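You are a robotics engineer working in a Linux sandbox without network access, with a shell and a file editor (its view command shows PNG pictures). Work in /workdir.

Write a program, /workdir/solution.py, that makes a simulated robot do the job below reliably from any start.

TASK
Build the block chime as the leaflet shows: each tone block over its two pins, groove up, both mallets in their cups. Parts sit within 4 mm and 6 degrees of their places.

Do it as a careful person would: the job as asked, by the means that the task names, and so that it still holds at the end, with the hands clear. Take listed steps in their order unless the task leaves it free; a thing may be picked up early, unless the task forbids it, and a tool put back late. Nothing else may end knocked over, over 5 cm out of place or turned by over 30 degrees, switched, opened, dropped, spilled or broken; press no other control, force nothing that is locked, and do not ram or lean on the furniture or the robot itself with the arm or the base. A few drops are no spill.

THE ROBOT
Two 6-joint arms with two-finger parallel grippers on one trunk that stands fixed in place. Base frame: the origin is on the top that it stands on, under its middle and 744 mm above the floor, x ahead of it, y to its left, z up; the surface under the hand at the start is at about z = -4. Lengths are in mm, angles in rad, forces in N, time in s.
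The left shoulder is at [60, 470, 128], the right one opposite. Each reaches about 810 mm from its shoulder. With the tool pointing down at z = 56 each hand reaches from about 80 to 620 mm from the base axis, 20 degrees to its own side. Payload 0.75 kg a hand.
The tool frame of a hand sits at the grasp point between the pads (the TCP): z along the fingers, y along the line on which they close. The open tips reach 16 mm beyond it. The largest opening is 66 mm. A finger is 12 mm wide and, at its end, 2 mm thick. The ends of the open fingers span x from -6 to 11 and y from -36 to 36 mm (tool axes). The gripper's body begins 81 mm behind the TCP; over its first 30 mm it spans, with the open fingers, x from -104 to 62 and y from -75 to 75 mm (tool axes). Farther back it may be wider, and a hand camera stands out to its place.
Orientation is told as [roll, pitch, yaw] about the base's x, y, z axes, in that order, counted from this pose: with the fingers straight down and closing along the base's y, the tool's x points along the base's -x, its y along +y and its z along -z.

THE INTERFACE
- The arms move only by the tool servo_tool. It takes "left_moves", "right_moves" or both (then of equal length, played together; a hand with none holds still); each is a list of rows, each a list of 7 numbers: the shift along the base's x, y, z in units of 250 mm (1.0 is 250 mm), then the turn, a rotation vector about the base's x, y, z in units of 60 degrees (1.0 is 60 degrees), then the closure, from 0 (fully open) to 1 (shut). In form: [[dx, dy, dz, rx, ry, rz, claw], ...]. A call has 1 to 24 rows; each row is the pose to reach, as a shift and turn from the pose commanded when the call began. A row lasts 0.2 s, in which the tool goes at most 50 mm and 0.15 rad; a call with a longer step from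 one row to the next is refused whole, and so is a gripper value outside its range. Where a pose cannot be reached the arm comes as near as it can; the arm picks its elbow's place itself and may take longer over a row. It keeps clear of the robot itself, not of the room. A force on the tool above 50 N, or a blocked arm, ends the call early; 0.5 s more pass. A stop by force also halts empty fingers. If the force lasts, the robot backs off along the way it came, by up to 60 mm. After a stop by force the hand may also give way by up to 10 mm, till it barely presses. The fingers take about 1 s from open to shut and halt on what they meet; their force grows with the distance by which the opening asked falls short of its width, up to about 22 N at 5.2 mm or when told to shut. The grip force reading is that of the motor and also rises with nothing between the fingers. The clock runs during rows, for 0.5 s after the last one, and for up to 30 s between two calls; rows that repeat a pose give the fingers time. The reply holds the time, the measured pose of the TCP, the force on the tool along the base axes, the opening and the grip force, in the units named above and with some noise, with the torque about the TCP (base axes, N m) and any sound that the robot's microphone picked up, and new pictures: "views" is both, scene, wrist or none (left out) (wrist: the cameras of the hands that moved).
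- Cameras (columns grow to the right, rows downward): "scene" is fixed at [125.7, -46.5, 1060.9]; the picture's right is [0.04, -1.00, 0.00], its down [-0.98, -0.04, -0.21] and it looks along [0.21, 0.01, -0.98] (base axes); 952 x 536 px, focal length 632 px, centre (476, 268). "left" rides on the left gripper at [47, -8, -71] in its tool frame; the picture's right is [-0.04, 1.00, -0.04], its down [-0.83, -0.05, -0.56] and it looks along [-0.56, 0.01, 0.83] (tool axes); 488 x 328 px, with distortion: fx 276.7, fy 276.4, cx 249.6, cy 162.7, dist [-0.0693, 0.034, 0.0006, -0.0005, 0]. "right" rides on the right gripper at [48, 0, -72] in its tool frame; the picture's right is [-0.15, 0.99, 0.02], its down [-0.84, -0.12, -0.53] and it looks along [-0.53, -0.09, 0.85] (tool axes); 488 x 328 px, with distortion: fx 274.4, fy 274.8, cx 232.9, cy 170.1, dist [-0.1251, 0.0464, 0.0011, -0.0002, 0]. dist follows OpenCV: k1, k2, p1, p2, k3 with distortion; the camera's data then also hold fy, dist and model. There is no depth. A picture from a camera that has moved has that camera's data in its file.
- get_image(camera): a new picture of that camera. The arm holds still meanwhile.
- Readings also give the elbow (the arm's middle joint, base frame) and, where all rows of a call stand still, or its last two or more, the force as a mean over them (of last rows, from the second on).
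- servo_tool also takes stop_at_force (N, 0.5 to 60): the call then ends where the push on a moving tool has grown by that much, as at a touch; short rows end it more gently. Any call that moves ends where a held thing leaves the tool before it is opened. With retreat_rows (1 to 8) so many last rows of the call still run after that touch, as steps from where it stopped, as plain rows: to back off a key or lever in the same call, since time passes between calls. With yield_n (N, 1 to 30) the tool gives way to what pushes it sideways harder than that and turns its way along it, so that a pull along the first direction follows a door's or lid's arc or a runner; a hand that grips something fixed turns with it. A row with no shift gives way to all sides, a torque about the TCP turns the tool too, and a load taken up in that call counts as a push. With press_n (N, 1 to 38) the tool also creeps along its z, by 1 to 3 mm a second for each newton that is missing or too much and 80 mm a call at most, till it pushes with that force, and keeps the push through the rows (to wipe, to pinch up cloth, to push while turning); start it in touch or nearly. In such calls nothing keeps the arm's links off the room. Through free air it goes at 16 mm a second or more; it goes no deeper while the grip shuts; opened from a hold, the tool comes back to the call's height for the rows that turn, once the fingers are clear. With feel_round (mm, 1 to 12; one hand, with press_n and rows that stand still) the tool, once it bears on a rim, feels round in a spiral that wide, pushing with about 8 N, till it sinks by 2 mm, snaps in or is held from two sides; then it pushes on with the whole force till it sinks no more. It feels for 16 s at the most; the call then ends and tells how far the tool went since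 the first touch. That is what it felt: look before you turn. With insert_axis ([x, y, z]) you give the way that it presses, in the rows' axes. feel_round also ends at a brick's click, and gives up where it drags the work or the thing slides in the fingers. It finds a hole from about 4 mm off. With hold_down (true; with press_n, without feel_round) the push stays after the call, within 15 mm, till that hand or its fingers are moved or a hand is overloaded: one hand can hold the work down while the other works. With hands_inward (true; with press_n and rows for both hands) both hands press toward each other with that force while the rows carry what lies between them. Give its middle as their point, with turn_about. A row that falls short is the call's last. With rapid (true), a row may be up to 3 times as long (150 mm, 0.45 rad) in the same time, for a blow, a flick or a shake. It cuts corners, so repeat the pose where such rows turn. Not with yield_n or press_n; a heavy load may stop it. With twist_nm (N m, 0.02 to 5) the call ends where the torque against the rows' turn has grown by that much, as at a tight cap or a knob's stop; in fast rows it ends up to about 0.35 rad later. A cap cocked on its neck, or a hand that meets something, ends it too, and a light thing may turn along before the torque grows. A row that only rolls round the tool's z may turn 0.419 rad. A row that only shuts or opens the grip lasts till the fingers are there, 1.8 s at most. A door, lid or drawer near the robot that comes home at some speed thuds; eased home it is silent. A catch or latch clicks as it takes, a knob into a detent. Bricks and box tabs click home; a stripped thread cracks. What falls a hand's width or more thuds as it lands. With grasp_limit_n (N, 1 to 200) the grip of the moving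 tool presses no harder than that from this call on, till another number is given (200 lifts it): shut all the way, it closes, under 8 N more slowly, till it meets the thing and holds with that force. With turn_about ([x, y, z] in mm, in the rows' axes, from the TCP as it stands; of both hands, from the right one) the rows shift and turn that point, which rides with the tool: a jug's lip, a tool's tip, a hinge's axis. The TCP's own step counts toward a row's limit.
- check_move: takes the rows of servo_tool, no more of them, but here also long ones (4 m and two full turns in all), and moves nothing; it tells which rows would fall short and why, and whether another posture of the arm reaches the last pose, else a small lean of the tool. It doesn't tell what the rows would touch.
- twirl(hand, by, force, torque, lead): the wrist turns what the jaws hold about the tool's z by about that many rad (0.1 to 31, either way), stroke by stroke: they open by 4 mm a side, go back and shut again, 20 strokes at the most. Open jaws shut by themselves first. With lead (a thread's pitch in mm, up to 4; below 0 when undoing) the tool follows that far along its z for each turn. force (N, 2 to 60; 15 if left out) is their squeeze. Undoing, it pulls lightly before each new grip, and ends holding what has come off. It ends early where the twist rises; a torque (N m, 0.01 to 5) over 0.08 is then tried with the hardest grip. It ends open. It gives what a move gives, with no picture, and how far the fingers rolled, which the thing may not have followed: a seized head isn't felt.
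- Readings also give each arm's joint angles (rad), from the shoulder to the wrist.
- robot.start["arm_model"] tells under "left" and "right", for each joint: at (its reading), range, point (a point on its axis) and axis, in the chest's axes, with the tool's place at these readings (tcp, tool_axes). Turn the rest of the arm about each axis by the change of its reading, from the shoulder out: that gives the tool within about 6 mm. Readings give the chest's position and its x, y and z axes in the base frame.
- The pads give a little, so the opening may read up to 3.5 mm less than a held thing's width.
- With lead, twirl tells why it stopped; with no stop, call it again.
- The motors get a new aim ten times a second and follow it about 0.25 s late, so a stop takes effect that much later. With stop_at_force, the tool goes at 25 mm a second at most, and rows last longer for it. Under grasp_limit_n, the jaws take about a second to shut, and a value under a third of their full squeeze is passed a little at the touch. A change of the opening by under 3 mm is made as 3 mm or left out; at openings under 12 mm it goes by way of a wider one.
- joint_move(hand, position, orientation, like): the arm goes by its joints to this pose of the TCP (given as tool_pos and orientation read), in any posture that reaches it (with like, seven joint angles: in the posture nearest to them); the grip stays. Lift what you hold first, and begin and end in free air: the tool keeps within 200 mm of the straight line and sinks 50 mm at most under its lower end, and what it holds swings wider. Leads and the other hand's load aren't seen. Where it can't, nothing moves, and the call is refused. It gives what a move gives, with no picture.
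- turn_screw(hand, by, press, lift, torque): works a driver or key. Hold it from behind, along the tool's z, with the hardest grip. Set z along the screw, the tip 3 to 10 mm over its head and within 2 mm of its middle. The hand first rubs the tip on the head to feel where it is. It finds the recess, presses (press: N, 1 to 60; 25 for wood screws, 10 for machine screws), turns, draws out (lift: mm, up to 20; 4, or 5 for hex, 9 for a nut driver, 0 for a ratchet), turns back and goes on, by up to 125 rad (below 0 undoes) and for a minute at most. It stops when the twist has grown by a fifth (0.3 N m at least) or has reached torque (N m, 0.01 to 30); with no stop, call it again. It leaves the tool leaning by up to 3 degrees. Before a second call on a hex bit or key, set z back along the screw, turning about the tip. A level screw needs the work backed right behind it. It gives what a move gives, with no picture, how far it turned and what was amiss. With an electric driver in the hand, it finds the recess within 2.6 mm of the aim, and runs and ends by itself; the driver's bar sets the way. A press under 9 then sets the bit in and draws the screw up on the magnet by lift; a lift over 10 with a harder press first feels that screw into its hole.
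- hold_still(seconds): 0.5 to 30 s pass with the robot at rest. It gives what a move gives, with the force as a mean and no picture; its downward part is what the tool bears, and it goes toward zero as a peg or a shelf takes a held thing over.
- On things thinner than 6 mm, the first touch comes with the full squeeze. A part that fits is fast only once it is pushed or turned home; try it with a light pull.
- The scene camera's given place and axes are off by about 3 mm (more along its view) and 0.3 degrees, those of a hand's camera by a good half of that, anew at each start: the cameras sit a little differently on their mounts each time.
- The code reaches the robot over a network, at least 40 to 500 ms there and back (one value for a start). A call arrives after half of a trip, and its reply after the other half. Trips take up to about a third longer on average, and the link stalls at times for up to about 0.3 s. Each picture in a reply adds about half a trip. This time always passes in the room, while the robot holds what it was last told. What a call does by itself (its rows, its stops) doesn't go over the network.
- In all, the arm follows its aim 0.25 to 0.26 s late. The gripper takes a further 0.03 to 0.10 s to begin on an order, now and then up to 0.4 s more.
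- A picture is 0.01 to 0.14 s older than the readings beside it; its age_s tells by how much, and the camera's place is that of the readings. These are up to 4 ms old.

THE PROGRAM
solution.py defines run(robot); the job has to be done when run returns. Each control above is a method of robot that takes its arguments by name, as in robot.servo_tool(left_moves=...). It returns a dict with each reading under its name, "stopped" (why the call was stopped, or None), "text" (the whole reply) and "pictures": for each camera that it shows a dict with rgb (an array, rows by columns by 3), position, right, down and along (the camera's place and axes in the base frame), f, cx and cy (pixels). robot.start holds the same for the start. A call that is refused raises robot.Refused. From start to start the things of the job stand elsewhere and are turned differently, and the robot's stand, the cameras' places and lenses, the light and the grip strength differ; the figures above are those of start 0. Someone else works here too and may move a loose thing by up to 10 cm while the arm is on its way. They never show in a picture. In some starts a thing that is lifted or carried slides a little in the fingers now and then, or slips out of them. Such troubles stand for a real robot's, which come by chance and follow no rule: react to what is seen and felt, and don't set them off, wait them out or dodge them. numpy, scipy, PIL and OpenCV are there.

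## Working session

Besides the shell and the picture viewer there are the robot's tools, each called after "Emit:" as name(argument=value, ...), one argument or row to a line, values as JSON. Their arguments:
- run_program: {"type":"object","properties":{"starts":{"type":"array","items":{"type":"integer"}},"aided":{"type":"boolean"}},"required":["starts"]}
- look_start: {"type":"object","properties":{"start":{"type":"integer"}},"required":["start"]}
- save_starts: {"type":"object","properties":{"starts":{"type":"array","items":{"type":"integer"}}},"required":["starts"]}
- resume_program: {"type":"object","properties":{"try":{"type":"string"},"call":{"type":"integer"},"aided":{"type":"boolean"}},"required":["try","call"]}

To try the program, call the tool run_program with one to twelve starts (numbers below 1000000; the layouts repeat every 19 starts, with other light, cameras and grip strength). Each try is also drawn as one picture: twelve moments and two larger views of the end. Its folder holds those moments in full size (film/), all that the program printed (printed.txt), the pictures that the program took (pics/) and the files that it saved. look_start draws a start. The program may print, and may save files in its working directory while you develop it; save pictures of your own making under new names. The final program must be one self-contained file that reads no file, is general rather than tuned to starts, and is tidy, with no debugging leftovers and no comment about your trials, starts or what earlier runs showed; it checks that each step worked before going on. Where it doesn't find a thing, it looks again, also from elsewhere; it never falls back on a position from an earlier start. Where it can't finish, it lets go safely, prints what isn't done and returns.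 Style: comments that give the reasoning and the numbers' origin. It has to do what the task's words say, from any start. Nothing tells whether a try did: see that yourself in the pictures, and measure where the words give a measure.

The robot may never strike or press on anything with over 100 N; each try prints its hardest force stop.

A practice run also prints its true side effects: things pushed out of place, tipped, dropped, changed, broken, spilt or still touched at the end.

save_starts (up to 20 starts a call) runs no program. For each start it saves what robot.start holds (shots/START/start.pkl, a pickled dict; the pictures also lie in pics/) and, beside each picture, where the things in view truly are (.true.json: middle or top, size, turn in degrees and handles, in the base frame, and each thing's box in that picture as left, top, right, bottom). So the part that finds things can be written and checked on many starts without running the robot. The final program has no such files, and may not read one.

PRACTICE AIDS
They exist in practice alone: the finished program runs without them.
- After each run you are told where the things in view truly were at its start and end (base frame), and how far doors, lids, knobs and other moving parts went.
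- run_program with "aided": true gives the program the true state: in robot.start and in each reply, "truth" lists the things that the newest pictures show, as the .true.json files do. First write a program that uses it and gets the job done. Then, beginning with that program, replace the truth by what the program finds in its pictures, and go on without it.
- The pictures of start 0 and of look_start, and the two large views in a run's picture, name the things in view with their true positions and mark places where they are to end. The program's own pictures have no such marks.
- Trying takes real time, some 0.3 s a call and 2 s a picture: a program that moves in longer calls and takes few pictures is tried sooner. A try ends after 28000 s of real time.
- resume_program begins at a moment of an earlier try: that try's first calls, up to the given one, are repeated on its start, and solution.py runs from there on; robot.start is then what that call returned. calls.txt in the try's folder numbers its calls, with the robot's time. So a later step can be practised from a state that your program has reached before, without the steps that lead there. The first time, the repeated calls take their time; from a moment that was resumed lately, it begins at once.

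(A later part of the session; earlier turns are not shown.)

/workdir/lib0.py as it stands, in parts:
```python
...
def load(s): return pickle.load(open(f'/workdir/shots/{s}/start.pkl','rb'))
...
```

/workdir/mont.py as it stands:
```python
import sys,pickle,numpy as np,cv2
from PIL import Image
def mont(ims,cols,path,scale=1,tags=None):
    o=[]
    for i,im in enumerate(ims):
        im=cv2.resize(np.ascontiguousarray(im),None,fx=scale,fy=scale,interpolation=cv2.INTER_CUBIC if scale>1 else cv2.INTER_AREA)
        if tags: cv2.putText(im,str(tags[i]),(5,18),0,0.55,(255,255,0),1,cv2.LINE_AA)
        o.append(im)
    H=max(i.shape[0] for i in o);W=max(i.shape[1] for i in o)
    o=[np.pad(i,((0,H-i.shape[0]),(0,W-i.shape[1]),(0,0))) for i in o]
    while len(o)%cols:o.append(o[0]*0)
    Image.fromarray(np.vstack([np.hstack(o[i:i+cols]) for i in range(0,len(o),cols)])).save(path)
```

View /workdir/v/m1.png

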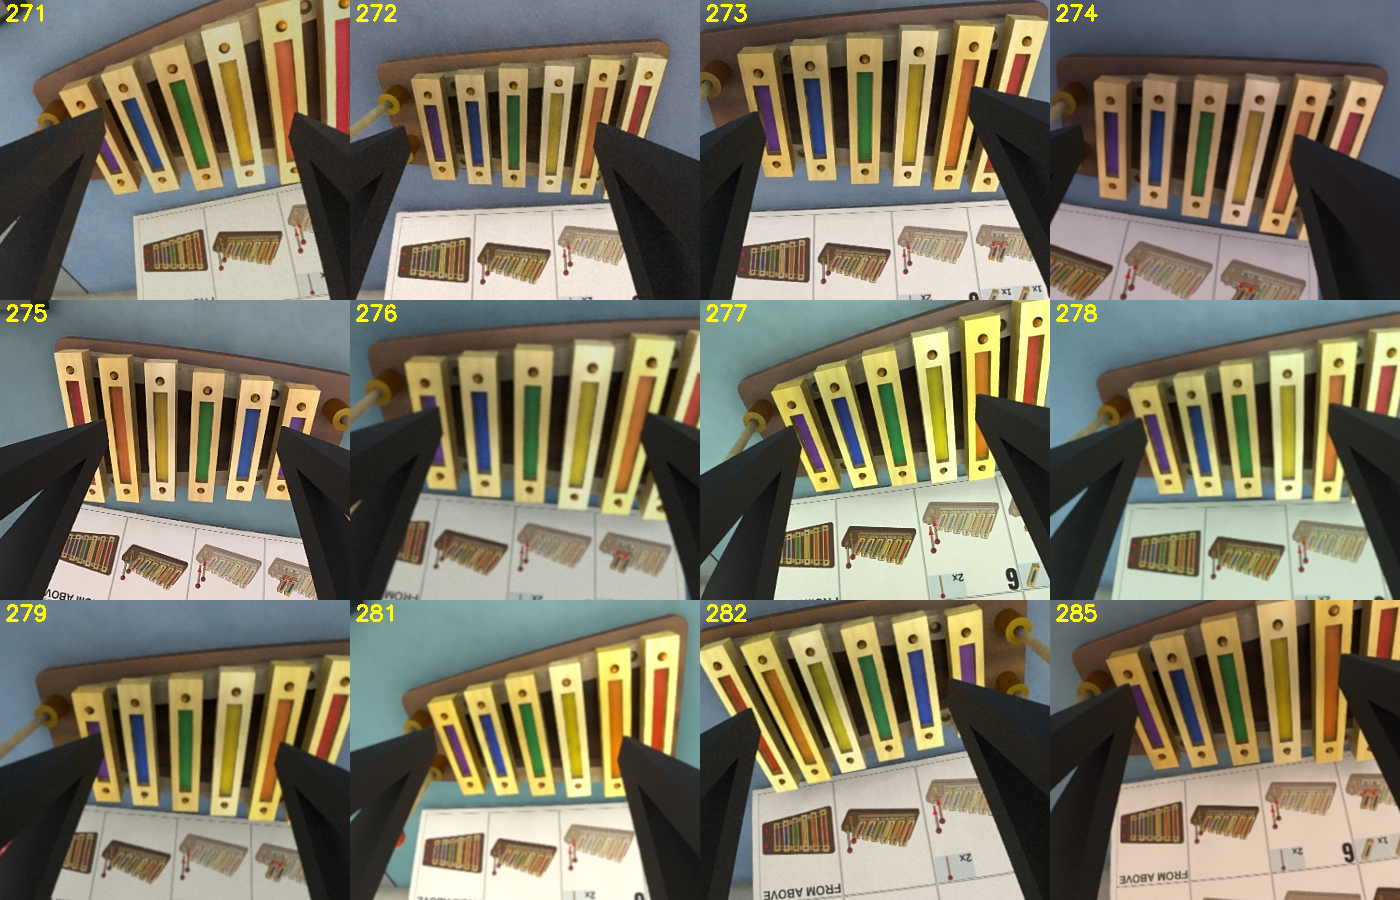

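```bash
cd /workdir && ls runs/052_start273 runs/052_start273/film runs/052_start285 runs/052_start285/film; ls runs/052_start273/pics | wc -l; grep -n -i "left the tool\|thud" runs/052_start273/calls.txt | head; ls; ls src
```

```text
runs/052_start273:
calls.txt
film
film.png
pics
printed.txt
solution.py

runs/052_start273/film:
00_0s.png
01_48s.png
02_125s.png
03_200s.png
04_331s.png
05_541s.png
06_823s.png
07_1011s.png
08_1221s.png
09_1421s.png
10_1687s.png
11_1992s.png

runs/052_start285:
calls.txt
film
film.png
pics
printed.txt
solution.py

runs/052_start285/film:
00_0s.png
01_36s.png
02_78s.png
03_130s.png
04_183s.png
05_227s.png
06_298s.png
07_376s.png
08_509s.png
09_656s.png
10_729s.png
11_839s.png
376
build.py
calls.py
dev.py
dev_old.py
e1.py
e2.py
e3.py
ed.py
final.py
geo.py
kin.py
lg
lib0.py
mk_b.py
mont.py
o1.txt
o1b.txt
o2.txt
o2b.txt
old
pics
plot.py
rep
replay.py
runs
s_drop.py
s_rel.py
s_tmp.py
scenes.py
shots
solution.py
src
start0
t1.py
t2.py
t3.py
t4.py
t5.py
t_b.py
t_b2.py
t_ball.py
t_c.py
t_cam.py
t_end.py
t_f.py
t_find.py
t_h.py
t_h2.py
t_h3.py
t_h4.py
t_h5.py
t_h6.py
t_h7.py
t_l.py
t_lean.py
t_m.py
t_mid.py
t_mv.py
t_plan.py
t_play.py
t_seek.py
t_true.py
v
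viz.py
x_env.py
zoom.py
a_parts.py
b_see.py
c_arm.py
d_job.py
z_dbg.py
```

```bash
cd /workdir && export OMP_NUM_THREADS=1 && grep -n -i "cup\|mallet" src/a_parts.py | head -30; cat > /tmp/round.py <<'EOF'
import numpy as np
# Range of each error over all true values that round to the reported ones.
rng=np.random.default_rng(0)
for line in open('/tmp/t052.txt'):
    n,*v=line.replace(';',' ').split();V=np.array(v,float).reshape(11,4)
    out=[]
    for k in range(20000):
        v=V+rng.uniform(-.5,.5,V.shape);b=v[0];a=np.radians(b[3])
        p=(v[1:,:2]-b[:2])@np.array([[np.cos(a),-np.sin(a)],[np.sin(a),np.cos(a)]])
        nom=np.array([(-15,55*np.sign(q[1])) for q in p[:2]]+[(40*i-115,0) for i in range(6)]+[(131,30*np.sign(q[1])) for q in p[8:]])
        s=(p*nom).sum()/(nom**2).sum();e=np.linalg.norm(p-s*nom,axis=1)
        out.append((e[:2].max(),e[2:8].max(),e[8:].max()))
    o=np.array(out)
    print(n,'blocks %.1f..%.1f'%(o[:,1].min(),o[:,1].max()),'mallets %.1f..%.1f'%(o[:,2].min(),o[:,2].max()),'share over 4 mm: %.2f'%(o.max(1)>4).mean())
EOF
python /tmp/round.py
```

```text
2:pins from the longest to the shortest, then the two mallets into their cups.
95:CUPS = [(131.0, -30.0), (131.0, 30.0)]
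96:CUP_RADIUS, CUP_TOP = 11.0, 43.6
193:    """Origin under the middle of the board, x towards the cups."""
201:             + [((*c, 29), (CUP_RADIUS, CUP_RADIUS, 15)) for c in CUPS])
212:        for c in CUPS:
213:            shape.cylinder(c, CUP_RADIUS, BOARD_TOP, CUP_TOP, BRASS, BRASS_SIDE)
214:            shape.arc(shift(*c, CUP_TOP), CUP_RADIUS, 16)
215:            shape.hole(c, 4.45, CUP_TOP, BORE)
267:class Mallet:
272:    depth = CUP_TOP - BOARD_TOP
299:MALLETS = [Mallet("first mallet"), Mallet("second mallet")]
300:PARTS = [BASE] + RAILS + BLOCKS + MALLETS
271 blocks 1.4..4.1 mallets 2.0..5.8 share over 4 mm: 0.34
272 blocks 1.3..3.9 mallets 0.3..4.3 share over 4 mm: 0.00
273 blocks 0.7..3.0 mallets 1.6..4.3 share over 4 mm: 0.01
274 blocks 0.7..3.7 mallets 0.4..3.9 share over 4 mm: 0.00
275 blocks 1.3..3.9 mallets 0.1..3.0 share over 4 mm: 0.00
276 blocks 0.7..3.0 mallets 1.2..4.1 share over 4 mm: 0.00
277 blocks 1.1..3.9 mallets 0.7..5.0 share over 4 mm: 0.06
278 blocks 0.6..3.4 mallets 0.9..5.0 share over 4 mm: 0.08
279 blocks 1.7..4.7 mallets 1.0..5.0 share over 4 mm: 0.10
281 blocks 0.6..2.4 mallets 0.3..3.1 share over 4 mm: 0.00
282 blocks 0.7..2.8 mallets 0.6..3.4 share over 4 mm: 0.00
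285 blocks 1.8..4.3 mallets 1.9..6.4 share over 4 mm: 0.54
```

View /workdir/runs/052_start273/film.png

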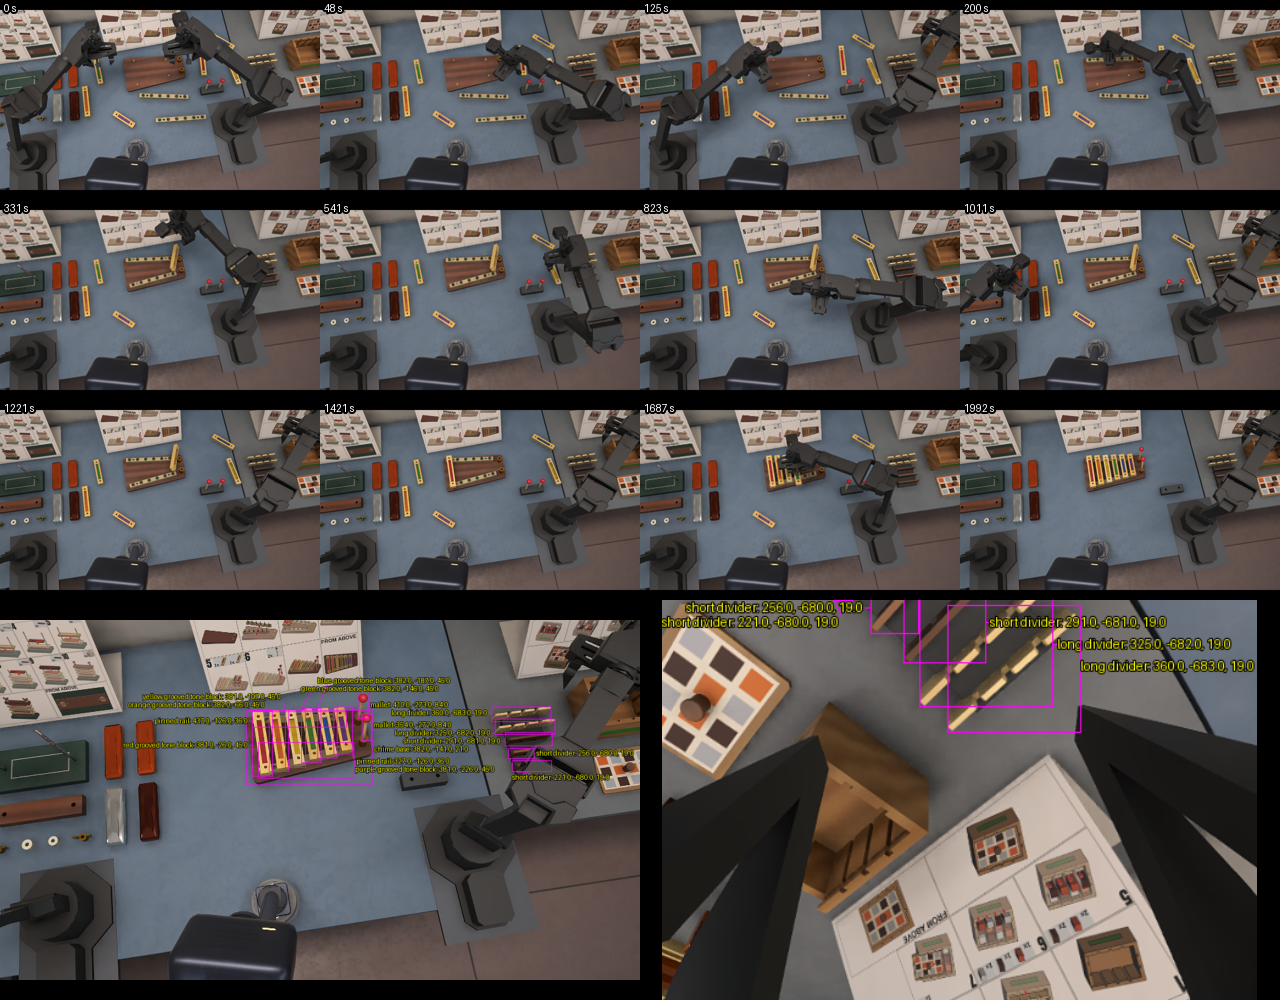

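View /workdir/runs/052_start285/film.png

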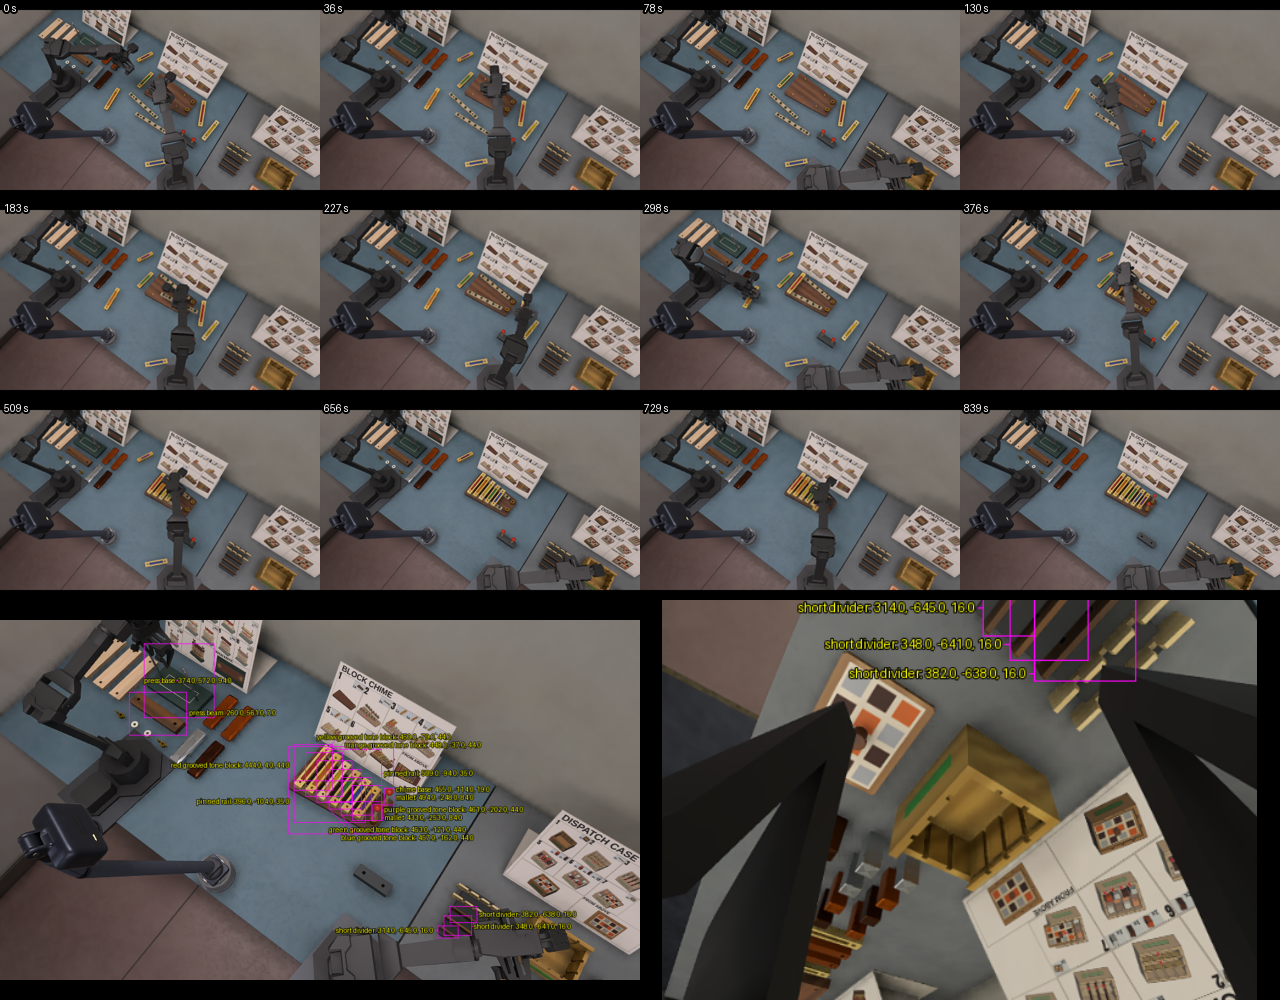

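```bash
cd /workdir && sed -n 85,100p src/a_parts.py; sed -n 265,300p src/a_parts.py; echo ------; cat t_lean.py; echo ------; cat t_play.py; echo -----; grep -n "sit true" -B40 -A12 src/d_job.py | sed -n 1,140p
```

```text
# ---------------------------------------------------------------------------- the kit

# The kit's proportions, measured in close-up pictures, for a base 300 mm long.  The one
# factor by which a particular kit is larger or smaller is estimated from its pictures.
BOARD = [(-149.65, -91.55), (149.65, -61.8), (149.65, 61.8), (-149.65, 91.55)]
BOARD_TOP = 15.0
DOWELS = [[(-95.0, 65.0 * side), (65.0, 45.0 * side)] for side in (-1, 1)]
DOWEL_TOP = 29.0
CUPS = [(131.0, -30.0), (131.0, 30.0)]
CUP_RADIUS, CUP_TOP = 11.0, 43.6
PINS = [((i - 2.5) * 40.31, 0.0) for i in range(6)]
RAIL_TOP, FELT_TOP, PIN_TOP = 19.0, 21.1, 42.8
BALL_RADIUS, STICK_RADIUS, STICK_LENGTH = 10.8, 3.95, 125.7     # length from the ball's middle



class Mallet:
    """Origin in the middle of the ball, the stick along -z."""
    half = np.full(3, BALL_RADIUS)
    ends_from = np.inf
    feet = np.array([(0, 0, -STICK_LENGTH)])
    depth = CUP_TOP - BOARD_TOP
    boxes = [((0, 0, 0), half - 1), ((0, 0, -STICK_LENGTH / 2), (4, 4, STICK_LENGTH / 2))]

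    def __init__(self, name):
        self.name = name

    def draw(self, shape):
        axis = np.zeros(2)
        nearer = BALL_RADIUS ** 2 / max(norm(shape.eye), 2 * BALL_RADIUS)
        outline = turn(*tilt_to(shape.eye)) @ shift(z=nearer)   # the ball: a disc facing the eye
        radius = np.sqrt(BALL_RADIUS ** 2 - nearer ** 2)
        shape.cylinder(axis, radius, -0.1, 0.1, BALL, BALL, outline)
        shape.arc(outline, radius, 28)
        lies = shape.up[2] < 0.9
        colour = WOOD if lies else STICK
        # A little thin, or seen end-on the solid's corners would hide the stick's flanks.
        shape.cylinder(axis, 0.98 * STICK_RADIUS, -STICK_LENGTH, 1 - BALL_RADIUS, colour, colour)
        if lies or shape.held:      # in a socket it leans anyhow, and only the ball is of use
            shape.flanks(axis, STICK_RADIUS, -STICK_LENGTH, -BALL_RADIUS, 20)
            shape.arc(shift(z=1 - STICK_LENGTH), STICK_RADIUS, 7, bearing(shape.eye), 2.0)


BASE = Base()
RAILS = [Rail("first rail"), Rail("second rail")]
BLOCKS = [Block(index, *entry) for index, entry in enumerate([
    ("red", (150, 40, 40)), ("orange", (180, 95, 30)), ("yellow", (170, 140, 30)),
    ("green", (60, 110, 50)), ("blue", (50, 70, 140)), ("purple", (100, 60, 130))])]
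MALLETS = [Mallet("first mallet"), Mallet("second mallet")]
PARTS = [BASE] + RAILS + BLOCKS + MALLETS
------
import glob,pickle,sys,re,dev,replay
from dev import *
np.set_printoptions(precision=1,suppress=True,floatmode='fixed',sign=' ')
for d in sorted(sum((glob.glob(f'runs/{r}_*') for r in sys.argv[1:]),[])):
    L=open(d+'/log.txt').read().split('\n')
    for i,l in enumerate(L):
        m=re.search(r'PLACED \w+ mallet \((.*?),(.*?),.*\[(.*)\]',l)
        if not m: continue
        fin=np.array(m[3].split(),float);pos=np.array(m.group(1,2),float)
        j=max(k for k in range(i) if 'move T' in L[k]);mv=re.search(r' y(\S+) t(\S+)\) left \[(.*?)\] F \[(.*?)\]',L[j])
        ft=np.array(re.search(r'feet \[(.*)\]',L[max(k for k in range(j) if 'feet' in L[k])])[1].split(),float)
        R=turn(z=float(mv[1])*DEG)[:3,:3]
        left=np.array(mv[3].split(),float)[:3];F=np.array(mv[4].split(),float)
        print(d[5:8],d[-3:],f'yaw-b {float(mv[1])-bearing(pos-(60,-470))/DEG:5.0f} t{float(mv[2]):4.0f}','feet',(ft@R)[:2],'ball',-left@R,'F',F@R,'final',fin@R,f'{norm(fin[:2]):.1f}')
------
import pickle,numpy as np,dev,glob,sys
np.set_printoptions(precision=2,suppress=True,linewidth=220)
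D=[[] for _ in range(6)];N=[]
for f in sorted(sum([glob.glob('runs/%s*/rec.pkl'%a) for a in sys.argv[1:]],[])):
    rec=pickle.load(open(f,'rb'));moves=rec[2]
    class R: start=rec[0]
    arm=dev.Arm(R,'right',dev.World());up,fo,ha=arm.links
    for a,b in zip(moves,moves[1:]):
        if a[0]!=b[0] or abs(a[6]-b[6]).max()>0.12 or b[1] or a[1]: continue
        lag=lambda m:(m[8] if len(m)>8 else m[3]+m[4]+np.array([1.2, 13.0, 6.0, 2.5, 4.0, 1.5])*1e-3*m[5])-m[6]
        q=b[6];reach=up*np.sin(q[1])+fo*np.sin(q[1]+q[2])
        for j in range(6):
            if a[5][j]!=b[5][j] and all((m[6]-m[2])[j]*m[5][j]>1.5e-3 for m in (a,b)):
                D[j].append((reach,q[1],(lag(b)-lag(a))[j]*b[5][j]/2*1e3))
print(arm.links)
for j in range(6):
    d=np.array(D[j]);A=np.c_[np.ones(len(d)),d[:,0]/500];c=np.linalg.lstsq(A,d[:,2],rcond=None)[0]
    print(j,len(d),'mean',d[:,2].mean().round(2),'sd',d[:,2].std().round(2),'fit',c,'res',(A@c-d[:,2]).std().round(2))
d=np.array(D[1]);d=d[np.argsort(d[:,0])]
for k in np.array_split(d,8): print(k.mean(0),k[:,2].std().round(1))
-----
680-                if (settled if part in MALLETS
681-                        else norm(look()[:, :2] - probe[:2, 3], axis=1).max() < 0.8):
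682-                    break
683-            # The arm gives way by 1 mm for 4 N, so this presses gently if it finds no hole.
684-            for heights in [(1, -1, -3, -6), (-8, -9.5)]:
685-                arm.follow([probe @ tool(depth + height) for height in heights], touching=True)
686-                DBG.log('  probe F', arm.force)  #DBG
687-                self.jostle(part)
688-                miss = look()
689-                entered = miss[:, 2].max() < depth - 3 and abs(miss[:, :2]).max() < 6
690-                if entered or miss[:, 2].max() > depth - 0.5 or arm.force[2] > 11:
691-                    break       # it is plainly in, or plainly on the rim
692-            height = miss[:, 2].min()
693-            if entered:
694-                height = depth - 12 - arm.move(tool(depth - 12), touching=True)[2]
695-                if height < depth - 7.5:
696-                    break
697-            DBG.log('MISSED', part.name, entered)  #DBG
698-            arm.move(shift(z=14 + depth - height) @ arm.pose())
699-            look()
700-        else:
701-            raise Setback(f"the {part.name} does not go in")
702-        home, heights = seat(), [*np.arange(0, height - 1, 8)[::-1]]
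703-        if part in MALLETS:
704-            # Let go upright or hanging, a mallet may topple right across its cup's bore.  So it
705-            # is leant against the rim, the foot aside by its 1 mm of play and the ball 2 mm
706-            # further, and lowered till the floor is felt.
707-            axis = tool(0)[:3, 1]
708-            home = nudge(home, np.r_[3 * np.cross((0, 0, 1), axis), -2 / STICK_LENGTH * axis])
709-            heights += [-1.2, -2.4]
710-        for height in heights:
711-            short = -arm.move(shift(z=height) @ home @ inv(arm.hold), touching=True)[2]
712-            if short > 4 or height <= 0 and arm.force[2] > 6:
713-                break
714-        self.jostle(part)
715-        let_go = arm.pose()
716-        self.release(arm)
717-        self.check(arm, part, let_go)
718-        DBG.log("PLACED", part.name, DBG.P(world.value[part]), (apply(world.value[part], feet * (part not in MALLETS)) - apply(seat(), feet * (part not in MALLETS))).ravel(), self.sits_in(part, seat()))  #DBG
719-        if self.missing([part]) or not self.sits_in(part, seat()):
720:            raise Setback(f"the {part.name} is not seen to sit true in its place")
721-
722-    def jostle(self, part):
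723-        """After a touch the base may have slid, and what sits on it have shifted in its play."""
724-        chime = [other for other in self.chime() if other is not part]
725-        self.world.loosen_together(chime, 0.7, 0.2)
726-        for other in chime[1:]:
727-            self.world.loosen(other, spread((0.3, 0.3, 0.05), (0.1, 0.02, 0.15)))
728-
729-    def install(self, parts, number):
730-        """Bring one of these parts to that seat, by way of the table if no one grasp will do."""
731-        world, goal = self.world, self.seats(parts[0])[number]
732-        # Of two like parts, one that is at the seat or lies astray may be in the other's way.
```

```bash
cd /workdir && grep -n "def \|^class " src/d_job.py; cat replay.py | head -80; ls runs/052_start285/pics | tail -30; tail -30 runs/052_start285/calls.txt | cut -c1-200
```

```text
12:class Builder:
13:    def __init__(self, robot):
30:    def point(self, part, x, y, z):
33:    def seats(self, part):
47:    def sits_in(self, part, seat):
61:    def chime(self):
68:    def open_places(self):
81:    def boxes(self, parts):
86:    def other(self, arm):
89:    def obstacles(self, arm, but):
95:    def hull(self, arm):
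102:    def ways(self, arm, goal):
108:        def spare_room(pose):
113:        def routes():
140:    def travel(self, arm, *goals):
149:    def stand_off(self, arm, pose, back, up):
158:    def park(self, arm):
165:    def make_way_for(self, arm):
170:    def look(self, arm):
197:    def find_in_hand(self, arm, picture):
206:        def weigh(hold):
228:    def scene(self):
231:    def overview(self):
238:    def missing(self, parts):
241:    def seek_afresh(self, part):
246:    def guesses(self, picture, part):
255:    def seek(self, picture, parts):
261:        def search(part, guesses, along=()):
292:    def gaze(self, arm, spot, yaw=0.0, lean=(0.0, 0.0)):
305:    def calibrate(self, arm, part):
316:    def looker(self, spot):
320:    def tell_side(self, bar):
328:        def evidence(pose):
337:    def survey(self, parts):
342:        def look_round(spot, wanted, yaw=0.0):
348:        def follow_up(leads):
374:    def ball_grasps(up, to_stand):
395:    def bar_grasps(self, part, face):
412:    def awkwardness(self, arm, tool, gap, lift, boxes):
425:    def crowding(self, arm, tool):
439:    def plan(self, arms, part, pose, goal):
462:    def free_spots(self, part, arms):
487:    def settle(self, arm, goal, probes, tolerance):
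500:    def pick(self, arm, part, goal):
552:    def release(self, arm):
562:    def check(self, arm, part, tool):
572:    def lay_down(self, arm, spot):
587:    def lay_mallet_down(self, arm, spots):
601:    def put_aside(self, arm):
615:    def turn_over(self, part):
637:    def fit(self, arm, number, planned):
642:        def seat():
647:        def tool(height):
650:        def look():
722:    def jostle(self, part):
729:    def install(self, parts, number):
760:    def back_off(self):
773:    def get_bearings(self):
785:    def advance(self):
807:    def build(self):
829:def run(robot):
"""replay.py RUN calls... : replays a try with the program version that ran it (or dev.py with NEW=1) and draws overlays"""
import sys,os,pickle,glob,importlib.util,numpy as np,cv2
from viz import overlay;from mont import mont
def folder(run): return sorted(glob.glob('/workdir/runs/'+(run.replace(':','_start') if ':' in run else run+'*')))[-1]
def loadrec(run):
    start,calls,moves=pickle.load(open(folder(run)+'/rec.pkl','rb'))[:3]
    for n,k,r in calls:
        if isinstance(r,dict) and r.get('pictures'):
            for p in r['pictures'].values(): p['rgb']=cv2.imdecode(p['rgb'],1)
    return start,calls,moves
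def state(run,n,cache={}):
    "the builder as it stood just after the look at call n, and that picture"
    import dev
    if run not in cache: cache[run]=loadrec(run),pickle.load(open(folder(run)+'/rec.pkl','rb'))[3]
    (start,calls,_),snaps=cache[run];sn=snaps[n]
    class R:
        Refused=KeyError
        def check_move(s,**k): return dict(text='')
    r=R();r.start=start;b=dev.Builder(r);w=b.world;dev.DBG.restore(b,sn)
    cam=calls[n-1][1]['camera'];pic=dev.Picture(cam,calls[n-1][2]['pictures'][cam])
    if cam!='scene': pic.mask_fingers(w.value[cam,'mount'],w.arms[cam].gap)
    return b,pic
if __name__=='__main__':
    import dev
    ims=[];tags=[]
    for a in sys.argv[1:]:
        if ':' in a: run=a;continue
        b,pic=state(run,int(a));dev.DBG.edges=None
        if b.world.known and not os.environ.get('RAW'): b.world.match(pic,list(b.world.known))
        k=float(os.environ.get('K',1.3));ims.append(overlay(pic,dev.DBG.edges,k*(1 if pic.camera!='scene' else .512)));tags.append(run+' '+a)
    mont(ims,min(len(ims),int(4/k)),'v/m1.png',1,tags)
725_right.json
725_right.png
735_right.json
735_right.png
738_right.json
738_right.png
741_right.json
741_right.png
750_right.json
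750_right.png
753_right.json
753_right.png
756_right.json
756_right.png
759_right.json
759_right.png
768_right.json
768_right.png
771_right.json
771_right.png
775_right.json
775_right.png
785_right.json
785_right.png
788_right.json
788_right.png
791_right.json
791_right.png
794_right.json
794_right.png
723 803.0 s servo_tool
724 803.0 s get_image
725 804.3 s check_move
726 805.5 s servo_tool
727 805.7 s get_image
728 807.9 s servo_tool
729 809.5 s servo_tool
730 809.6 s get_image
731 811.6 s servo_tool
732 812.6 s servo_tool
733 813.6 s servo_tool
734 814.6 s servo_tool
735 815.6 s servo_tool
736 817.0 s servo_tool
737 818.6 s servo_tool
738 818.8 s check_move
739 820.0 s servo_tool
740 820.1 s get_image
741 820.5 s check_move
742 821.9 s servo_tool
743 822.0 s get_image
744 822.5 s check_move
745 825.9 s servo_tool
746 826.0 s get_image
747 826.3 s check_move
748 830.4 s servo_tool
749 830.5 s get_image
750 830.8 s check_move
751 836.2 s servo_tool
752 839.0 s servo_tool
```

Emit:
save_starts(
  starts=[285,271],
)

```text
shots/285: start.pkl, pics/000_scene.true.json, pics/000_right.true.json, pics/000_left.true.json
shots/271: start.pkl, pics/000_scene.true.json, pics/000_right.true.json, pics/000_left.true.json
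```

```bash
cd /workdir && python - <<'EOF'
import json
for s in (285,271):
    t=json.load(open(f'shots/{s}/pics/000_scene.true.json'))
    t=t if isinstance(t,list) else t.get('things',t)
    for o in t:
        if any(k in str(o) for k in ('chime base','mallet')): print(s,o)
EOF
sed -n 30,60p src/d_job.py; sed -n 552,571p src/d_job.py; sed -n 785,840p src/d_job.py; cat build.py
```

```text
285 {'name': 'chime base', 'centre': [455.0, -114.0, 19.0], 'size': [311.0, 188.0, 46.0], 'yaw': -85.0, 'tilt': 0, 'foot_top_z': [-4.0, 41.0], 'box': [429, 188, 585, 318]}
285 {'name': 'mallet', 'centre': [287.0, -331.0, 72.0], 'size': [23.0, 23.0, 142.0], 'yaw': -84.0, 'tilt': 1, 'foot_top_z': [1.0, 143.0], 'box': [539, 356, 552, 376]}
285 {'name': 'mallet', 'centre': [291.0, -399.0, 72.0], 'size': [23.0, 23.0, 142.0], 'yaw': -84.0, 'tilt': 1, 'foot_top_z': [1.0, 143.0], 'box': [567, 379, 582, 398]}
271 {'name': 'chime base', 'centre': [446.0, -269.0, 21.0], 'size': [323.0, 195.0, 47.0], 'yaw': -87.0, 'tilt': 0, 'foot_top_z': [-3.0, 44.0], 'box': [379, 169, 528, 306]}
271 {'name': 'mallet', 'centre': [306.0, -432.0, 76.0], 'size': [24.0, 24.0, 147.0], 'yaw': -83.0, 'tilt': 2, 'foot_top_z': [2.0, 150.0], 'box': [554, 191, 566, 225]}
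271 {'name': 'mallet', 'centre': [314.0, -501.0, 76.0], 'size': [24.0, 24.0, 147.0], 'yaw': -83.0, 'tilt': 2, 'foot_top_z': [2.0, 150.0], 'box': [573, 169, 586, 204]}
    def point(self, part, x, y, z):
        return apply(self.world.value[part], np.array([x, y, z]) * self.world.scale)

    def seats(self, part):
        """The poses in which such a part is in place."""
        if isinstance(part, Rail):
            return [spanning(*[self.point(BASE, *c, BOARD_TOP) for c in pair]) for pair in DOWELS]
        if isinstance(part, Mallet):
            return [shift(*self.point(BASE, *c, BOARD_TOP + STICK_LENGTH)) for c in CUPS]
        # The rails have play on their dowels, so a block goes by where their pins really are.
        pins = [self.point(rail, *c, FELT_TOP) for rail in RAILS for c in PINS
                if rail in self.world.known]
        ends = [self.point(BASE, 40 * part.index - 115, y, BOARD_TOP + FELT_TOP)
                for y in part.feet[:, 0]]
        ends = [next((pin for pin in pins if norm(pin - end) < 5), end) for end in ends]
        return [spanning(*ends)]

    def sits_in(self, part, seat):
        """Whether the part was last seen there, well within the task's 4 mm and 6 degrees."""
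        if part not in self.world.known:
            return False
        pose, feet = self.world.value[part], part.feet * self.world.scale
        if isinstance(part, Mallet):
            # A ball that stays over the cup has its stick in it.  Leaning by all the cup's play
            # takes the mallet's middle about 4 mm off, so it is then set in anew, up to thrice.
            miss, lean = offset(pose, seat), 6 if self.attempts.count(part) < 4 else 12
            return norm(miss[:2]) < lean and abs(miss[2]) < 5
        miss = min(norm(apply(pose, feet) - apply(seat, feet[::way]), axis=1).max()
                   for way in (1, -1))
        return miss < 3 and pose[2, 2] > np.cos(6 * DEG)

    def release(self, arm):
        """Open just enough not to push a neighbour, and rise clear."""
        part, tool = arm.part, arm.pose()
        arm.part = None
        sideways = 6 if part in MALLETS else 1.5        # a mallet comes to lean in its cup
        self.world.loosen(part, spread((sideways, sideways, 2), 1))
        self.world.value[part] = tool @ arm.hold
        arm.grip(arm.gap + 8)
        arm.follow([arm.drawn_in(withdrawn(tool, height)) for height in (8, 16, 28, 45)])

    def check(self, arm, part, tool):
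        """Look at a part that was let go at this tool pose."""
        arm.spread_fingers()
        self.doubted.add(part)
        if tool[2, 2] > -np.cos(33 * DEG):
            tool = levelled(tool)
        for back, up in ((20, 60), (70, 60)) if part in MALLETS else ((50, 110), (-10, 90)):
            self.stand_off(arm, tool, back, up)
            self.look(arm)

    def advance(self):
        """Fill the next open place.  False once a last look finds none."""
        for arm in self.arms:
            if arm.part:
                self.put_aside(arm)
        if not self.arms[0].calibrated:
            self.get_bearings()
        self.survey(PARTS)
        if self.missing([BASE]):
            raise Setback("the base was not found")
        if not self.open_places():
            for yaw in (-0.7, 0.7):
                self.gaze(self.arms[0], self.world.value[BASE][:2, 3], yaw)
            self.survey(PARTS)
        parts, number = (self.open_places() + [([], None)])[0]
        self.disturbed.update(self.missing(PARTS))
        for part in self.missing(self.chime() + parts):
            raise Setback(f"the {part.name} was not found")
        if parts:
            self.install(parts, number)
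        return bool(parts)

    def build(self):
        setbacks = []
        for _ in range(MOST_STEPS):
            try:
                if not self.advance():
                    break
            except (Setback, self.robot.Refused) as why:
                DBG.log('SETBACK', why)  #DBG
                print(f"Setback: {why}.")
                self.back_off()
                setbacks.append((str(why), len(self.chime())))
                if setbacks.count(setbacks[-1]) == 5:       # the same trouble at the same stage
                    break
        for arm in sorted(self.arms, key=lambda arm: not arm.part):
            with suppress(Setback, self.robot.Refused):
                if arm.part:
                    self.put_aside(arm)
                self.park(arm)
        undone = [part.name for part in PARTS if part not in self.chime() or self.missing([part])]
        print(f"Not done: {', '.join(undone)}." if undone else "The chime is built.")


def run(robot):
    Builder(robot).build()
import glob,sys,re
fs=sorted(glob.glob('/workdir/src/[a-y]_*.py'));body=''.join(open(f).read() for f in fs)
dev=body+open('/workdir/src/z_dbg.py').read()
final=''.join(l for l in body.splitlines(True) if '#DBG' not in l)
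open('/workdir/dev.py','w').write(dev);open('/workdir/final.py','w').write(final)
if sys.argv[1:2]==['resume']:    # build.py resume RUN:START CALL [script.py]
    import pickle,base64,zlib,numpy as np,replay,dev as D
    start,calls,moves,snaps=pickle.load(open(replay.folder(sys.argv[2])+'/rec.pkl','rb'));n=int(sys.argv[3]);sn=snaps[n]
    start=dict(start,pictures={k:dict(p,rgb=np.zeros((9,9,3),np.uint8)) for k,p in start['pictures'].items()})
    for side,a in zip(('right','left'),sn['arms']):
        if 'command' not in a:
            class R: pass
            R.start=start;m=[m for m in moves if m[0]==side and m[7]<=n][-1]
            a.update(command=D.Arm(R,side,D.World()).tool_at(m[3]+m[4]+np.array([1.2,13,6,2.5,4,1.5])*1e-3*m[5]),sag=m[4],heading=m[5],calibrated=True)
    dev+='\nRESUME = %r\n'%base64.b64encode(zlib.compress(pickle.dumps((start,sn,n))))
    if len(sys.argv)>4: dev+=open(sys.argv[4]).read()
if len(sys.argv)>1: open('/workdir/solution.py','w').write(final if sys.argv[1]=='final' else dev)
```

```bash
cd /workdir && sed -n 12,29p src/d_job.py; sed -n 165,196p src/d_job.py; sed -n 228,372p src/d_job.py; sed -n 773,784p src/d_job.py; grep -n "def run" -A45 src/z_dbg.py; grep -n "^class Arm" -A40 src/c_arm.py
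```

```text
class Builder:
    def __init__(self, robot):
        self.robot, self.world = robot, World()
        self.arms = [Arm(robot, side, self.world) for side in ("right", "left")]
        self.robot_boxes = [(shift(z=40), np.array([55, 55, 40])),      # the mast and its foot
                            (shift(z=300), np.array([30, 30, 300]))]
        self.robot_boxes += [(shift(*arm.shoulder[:2], 80), np.array([50, 50, 80]))
                             for arm in self.arms]
        self.leaflets = []
        self.doubted = set()        # parts whose place no hand's picture bears out just now
        self.disturbed = set()      # parts that may have come to lie in any way
        self.snags = []             # places where a grasp has failed
        self.attempts = []          # the parts worked on, once for each attempt
        # Each search of the whole table is shifted and turned against the one before.
        self.sweeps = itertools.cycle([(0, 0.0), (60, 0.8), (-60, -0.8)])

    # ---- where things belong

    def make_way_for(self, arm):
        self.park(self.other(arm))

    # ---- looking

    def look(self, arm):
        """Take a picture with a hand and learn from it, also how its load sits in the fingers.
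        Gives the picture and the parts that it bears out."""
        world, picture = self.world, arm.picture()
        world.shake()
        DBG.snap(self)  #DBG
        if arm.part:
            self.find_in_hand(arm, picture)
        chime = [part for part in self.chime() if part is not arm.part]
        sightings = world.observe(picture, chime)
        if arm.part:
            DBG.old = arm.hold  #DBG
            arm.hold = (world.value[arm.side, "mount"] @ inv(world.camera(picture))
                        @ world.value[arm.part])
        DBG.look(self, arm, picture, sightings)  #DBG
        seen = {part for part, sighting in sightings.items() if sighting.confirmed}
        # Far, slanting views are too poor to cast doubt on anything.
        near = {part: sighting for part, sighting in sightings.items()
                if norm(offset(world.value[part], world.camera(picture))[:3]) < 420}
        self.doubted |= {part for part, sighting in near.items() if sighting.refuted}
        if sum(0.4 * near[part].count - near[part].hits for part in chime if part in near) > 2:
            self.doubted.add(BASE)
        self.doubted -= seen
        if BLOCKS[0] in chime:      # the rails are in shadow then, but the blocks vouch for them
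            self.doubted -= set(RAILS)
        return picture, seen

    def scene(self):
        return Picture("scene", self.robot.get_image(camera="scene")["pictures"]["scene"])

    def overview(self):
        """A scene picture, with the empty hands out of the way."""
        for arm in self.arms:
            if not arm.part:
                self.park(arm)
        return self.scene()

    def missing(self, parts):
        return [part for part in parts if part in self.doubted or part not in self.world.known]

    def seek_afresh(self, part):
        """Have the next survey search for a part, beginning at its last place."""
        self.world.forget(part)
        self.doubted.add(part)

    def guesses(self, picture, part):
        """Where the picture may show a part: near its last place, or wherever it looks like it."""
        world = self.world
        if part in world.known and picture.camera != "scene":
            yield world.value[part], spread((6, 6, 3), 2)
        pinned = part not in MALLETS and part in self.chime()
        yield from likely_poses(picture, world.camera(picture), part, world.scale,
                                part in self.disturbed and not pinned, world.value[part])

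    def seek(self, picture, parts):
        """Search a picture for those of the parts that are missing.  Gives leads, each a part
        and a spot: what the picture shows only in part, or only from the distant scene camera."""
        world, chime, leads = self.world, self.chime(), []
        accounted_for = set(world.known) - self.doubted

        def search(part, guesses, along=()):
            group = [part, *along]
            taken = self.boxes(accounted_for.difference(group))
            found, spots = world.search(picture, part, guesses, taken, along)
            leads.extend((BASE if along else part, spot) for spot in spots)
            if found:
                accounted_for.update(group)
                self.doubted.difference_update(group)
                if picture.camera == "scene":
                    self.doubted.update(group)
                    world.loosen_together(group, 2, 1)

        if BASE in self.missing(parts) and len(chime) > 1:
            # The board is partly covered, so go by the bar that was put on last.
            top = [part for part in chime if part not in MALLETS][-1]
            places = likely_places(picture, world.camera(picture), top,
                                   shift(z=world.value[top][2, 3]), world.scale)
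            search(top, [(pose @ turn(z=way), spread(4, 3))
                         for pose in [world.value[top]] + places for way in (0, np.pi)],
                   [part for part in chime if part is not top])
        for part in self.missing(parts):
            search(part, self.guesses(picture, part))
        # Kits differ by up to 8 percent, and a fit of the long board pulls in from about 4.
        for scale in (1.06, 0.94):
            if not world.known and not self.arms[0].calibrated:
                world.assume_scale(scale)
                search(BASE, self.guesses(picture, BASE))
                if not world.known:
                    world.assume_scale(1.0)
        return leads

    def gaze(self, arm, spot, yaw=0.0, lean=(0.0, 0.0)):
        """Look at a spot of the table.  The yaw counts from the arm's direction; a spot near
        the shoulder is looked at more from the side."""
        self.make_way_for(arm)
        arm.spread_fingers()
        for more in (0, 1, -1, 2, -2):
            view = (shift(*spot[:2]) @ turn(z=bearing(spot[:2] - arm.shoulder[:2]) + yaw + more)
                    @ shift(-80) @ turn(*lean) @ shift(z=215) @ DOWN)
            if norm(view[:2, 3] - arm.shoulder[:2]) > 170 and abs(yaw + more) < 2.2:
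                break
        self.stand_off(arm, view, 0, 0)
        return self.look(arm)[0]

    def calibrate(self, arm, part):
        """Views of one part from several sides show how far the arm's readings are off.
        Gives the pictures."""
        pictures = []
        if not arm.calibrated:
            for yaw, lean in [(0, (0, 0)), (-1.1, (0.3, 0)), (0, (0, -0.3)), (1.1, (-0.3, 0))]:
                pictures.append(self.gaze(arm, self.world.value[part][:2, 3], yaw, lean))
                self.seek(pictures[-1], [part])
            arm.calibrated = True
        return pictures

    def looker(self, spot):
        """The arm to look at a spot with: the right one, unless it is too far to the left."""
        return self.arms[int(norm(spot - self.arms[0].shoulder[:2]) > 700 and spot[1] > 0)]

    def tell_side(self, bar):
        """From above, a bar on its side looks much the same either way round.  A slanting
        view across it shows where its groove or its pins are."""
        world, spot = self.world, self.world.value[bar][:2, 3]
        arm = self.looker(spot)
        yaw = (bearing(world.value[bar][:, 0]) - bearing(spot - arm.shoulder[:2])) % np.pi
        picture = self.gaze(arm, spot, yaw - np.pi / 2, (0, -0.3))

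        def evidence(pose):
            world.suppose(picture, bar, pose, spread(2, 1))
            sighting = world.match(picture, [bar])[2][bar]
            DBG.log('   side', DBG.P(pose), DBG.S(sighting))  #DBG
            return sighting.evidence

        reverse = shift(z=2 * bar.half[2] * world.scale) @ turn(y=np.pi)
        world.value[bar] = max([world.value[bar], world.value[bar] @ reverse], key=evidence)

    def survey(self, parts):
        """Find those of the parts that are missing: where they were last seen, with the scene
        camera, and at last with the hands' cameras all over the table."""
        world, visited = self.world, []

        def look_round(spot, wanted, yaw=0.0):
            arm = self.looker(spot)
            if not self.missing([BASE]):
                self.calibrate(arm, BASE)
            return self.seek(self.gaze(arm, spot, yaw), wanted)

        def follow_up(leads):
            while leads:
                part, spot = leads.pop()
                visits = sum(other is part and norm(spot - at) < 50 for other, at in visited)
                if self.missing([part]) and visits < 2:
                    visited.append((part, spot))
                    leads += look_round(spot, [part], 1.2 * visits)

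        follow_up([(part, world.value[part][:2, 3]) for part in 2 * parts[::-1]
                   if part in self.doubted])
        for part in self.doubted - set(self.chime()):
            world.forget(part)
        if self.missing(parts):
            follow_up(2 * self.seek(self.overview(), parts)[::-1])
        if not self.missing(parts):
            return
        aside, yaw = next(self.sweeps)
        for y, x in itertools.product((-300, -470, -130, 40, 210), (330, 500, 170)):
            if self.missing(parts):
                follow_up(look_round(np.array([x, y + aside]), parts, yaw))
            if self.missing(parts):     # the arm may have hidden it from the scene camera before
                follow_up(self.seek(self.scene(), parts))

    # ---- planning

    def get_bearings(self):
        """Find the leaflets and the base.  The base gives the kit's scale, without which
        the blocks cannot be told apart by their lengths."""
        pictures = [Picture("scene", self.robot.start["pictures"]["scene"]), self.overview()]
        self.leaflets = find_leaflets(self.world, pictures)
        self.survey([BASE])
        if self.missing([BASE]):
            raise Setback("the base was not found")
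        # One slanting view leaves a sheet's distance open; the hand's views settle it.
        pictures += self.calibrate(self.arms[0], BASE)
        self.leaflets = find_leaflets(self.world, pictures)

52:def run(robot):
53-    rec = Recorder(robot); t0 = time.time()
54-    try:
55-        if 'RESUME' in globals():
56-            import base64, zlib
57-            rec.start, sn, DBG.ncall = pickle.loads(zlib.decompress(base64.b64decode(RESUME))); rec.calls = [('old', {}, '')] * DBG.ncall
58-            b = Builder(rec); DBG.restore(b, sn); globals().get('script', Builder.build)(b)
59-        else: _run(rec)
60-    except Exception: DBG.log('CRASH', traceback.format_exc()[-700:])
61-    DBG.log('END calls', DBG.ncall, 'pics', sum(c[0] == 'get_image' for c in rec.calls), 'real s', time.time() - t0, 'cpu', time.process_time())
62-    open('log.txt', 'w').write('\n'.join(DBG.lines) + '\n')
63-    def pack(r):
64-        if not isinstance(r, dict) or not r.get('pictures'): return r
65-        return dict(r, pictures={k: dict(p, rgb=cv2.imencode('.png', p['rgb'])[1]) for k, p in r['pictures'].items()})
66-    pickle.dump((rec.start, [(n, k, pack(r)) for n, k, r in rec.calls], DBG.moves, DBG.snaps), open('rec.pkl', 'wb'))
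67-    print(DBG.lines[-1])
13:class Arm:
14-    """One arm.  Its methods take and give the tool's real pose: the readings, corrected by
15-    the offsets of the joints and of the shoulder that the filter has learnt."""
16-
17-    def __init__(self, robot, side, world):
18-        self.robot, self.side, self.world = robot, side, world
19-        model, chest = robot.start["arm_model"][side], np.array(robot.start["chest position"])
20-        self.shoulder, elbow, wrist = np.array(model["point"])[[1, 3, 5]] + chest
21-        tool = shift(*model["tcp"] + chest)
22-        tool[:3, :3] = np.array(model["tool_axes"]).T
23-        self.links = norm(elbow - self.shoulder), norm(wrist - elbow), norm(tool[:3, 3] - wrist)
24-        self.reading = self.joints_for(tool)
25-        self.command = self.tool_at(self.reading)
26-        self.given_mount = inv(self.command) @ Picture(side, robot.start["pictures"][side]).pose
27-
28-        self.keys = [(side, "joints"), (side, "shoulder"), (side, "mount")]
29-        world.set(self.keys[0], np.zeros(6), np.array([1, 1, 1, 3, 3, 3]) * DEG)
30-        world.set(self.keys[1], np.zeros(3), [3, 3, 3])
31-        world.set(self.keys[2], self.given_mount, spread(2.5, 0.2))
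32-        world.arms[side] = self
33-
34-        self.play, self.heading = PLAY, np.zeros(6)     # heading: each joint's last direction
35-        self.gap = self.opening = FULL_OPENING      # as read, and as asked for
36-        self.part = self.hold = None                # what it holds, and its pose in the tool
37-        self.source = self.width = None             # where that came from, and how wide it is
38-        self.force, self.calibrated = np.zeros(3), False
39-
40-    def tool_at(self, joints):
41-        upper, fore, hand = self.links
42-        return (shift(*self.shoulder) @ turn(z=joints[0]) @ turn(y=joints[1]) @ shift(z=upper)
43-                @ turn(y=joints[2]) @ shift(z=fore)
44-                @ turn(z=joints[3]) @ turn(y=joints[4]) @ turn(z=joints[5]) @ shift(z=hand))
45-
46-    def joints_for(self, tool):
47-        """The inverse of tool_at, elbow up.  Out of reach, the elbow comes out straight."""
48-        upper, fore, hand = self.links
49-        wrist = tool[:3, 3] - hand * tool[:3, 2] - self.shoulder
50-        elbow = np.arccos(np.clip((wrist @ wrist - upper**2 - fore**2) / (2 * upper * fore), -1, 1))
51-        lift = (np.arctan2(norm(wrist[:2]), wrist[2])
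52-                - np.arctan2(fore * np.sin(elbow), upper + fore * np.cos(elbow)))
53-        rest = (turn(z=bearing(wrist)) @ turn(y=lift + elbow)).T @ tool
```

```bash
cd /workdir && python - <<'EOF'
import cv2,glob
from mont import mont
fs=sorted(glob.glob('runs/052_start285/pics/*_right.png'))[-30:]
fs=[fs[i] for i in (8,9,10,11,12,13,24,25,26,27,28,29)]
mont([cv2.imread(f)[...,::-1].copy() for f in fs],4,'v/m2.png',0.72,[f.split('/')[-1] for f in fs])
EOF
```

```text
(no output)
```

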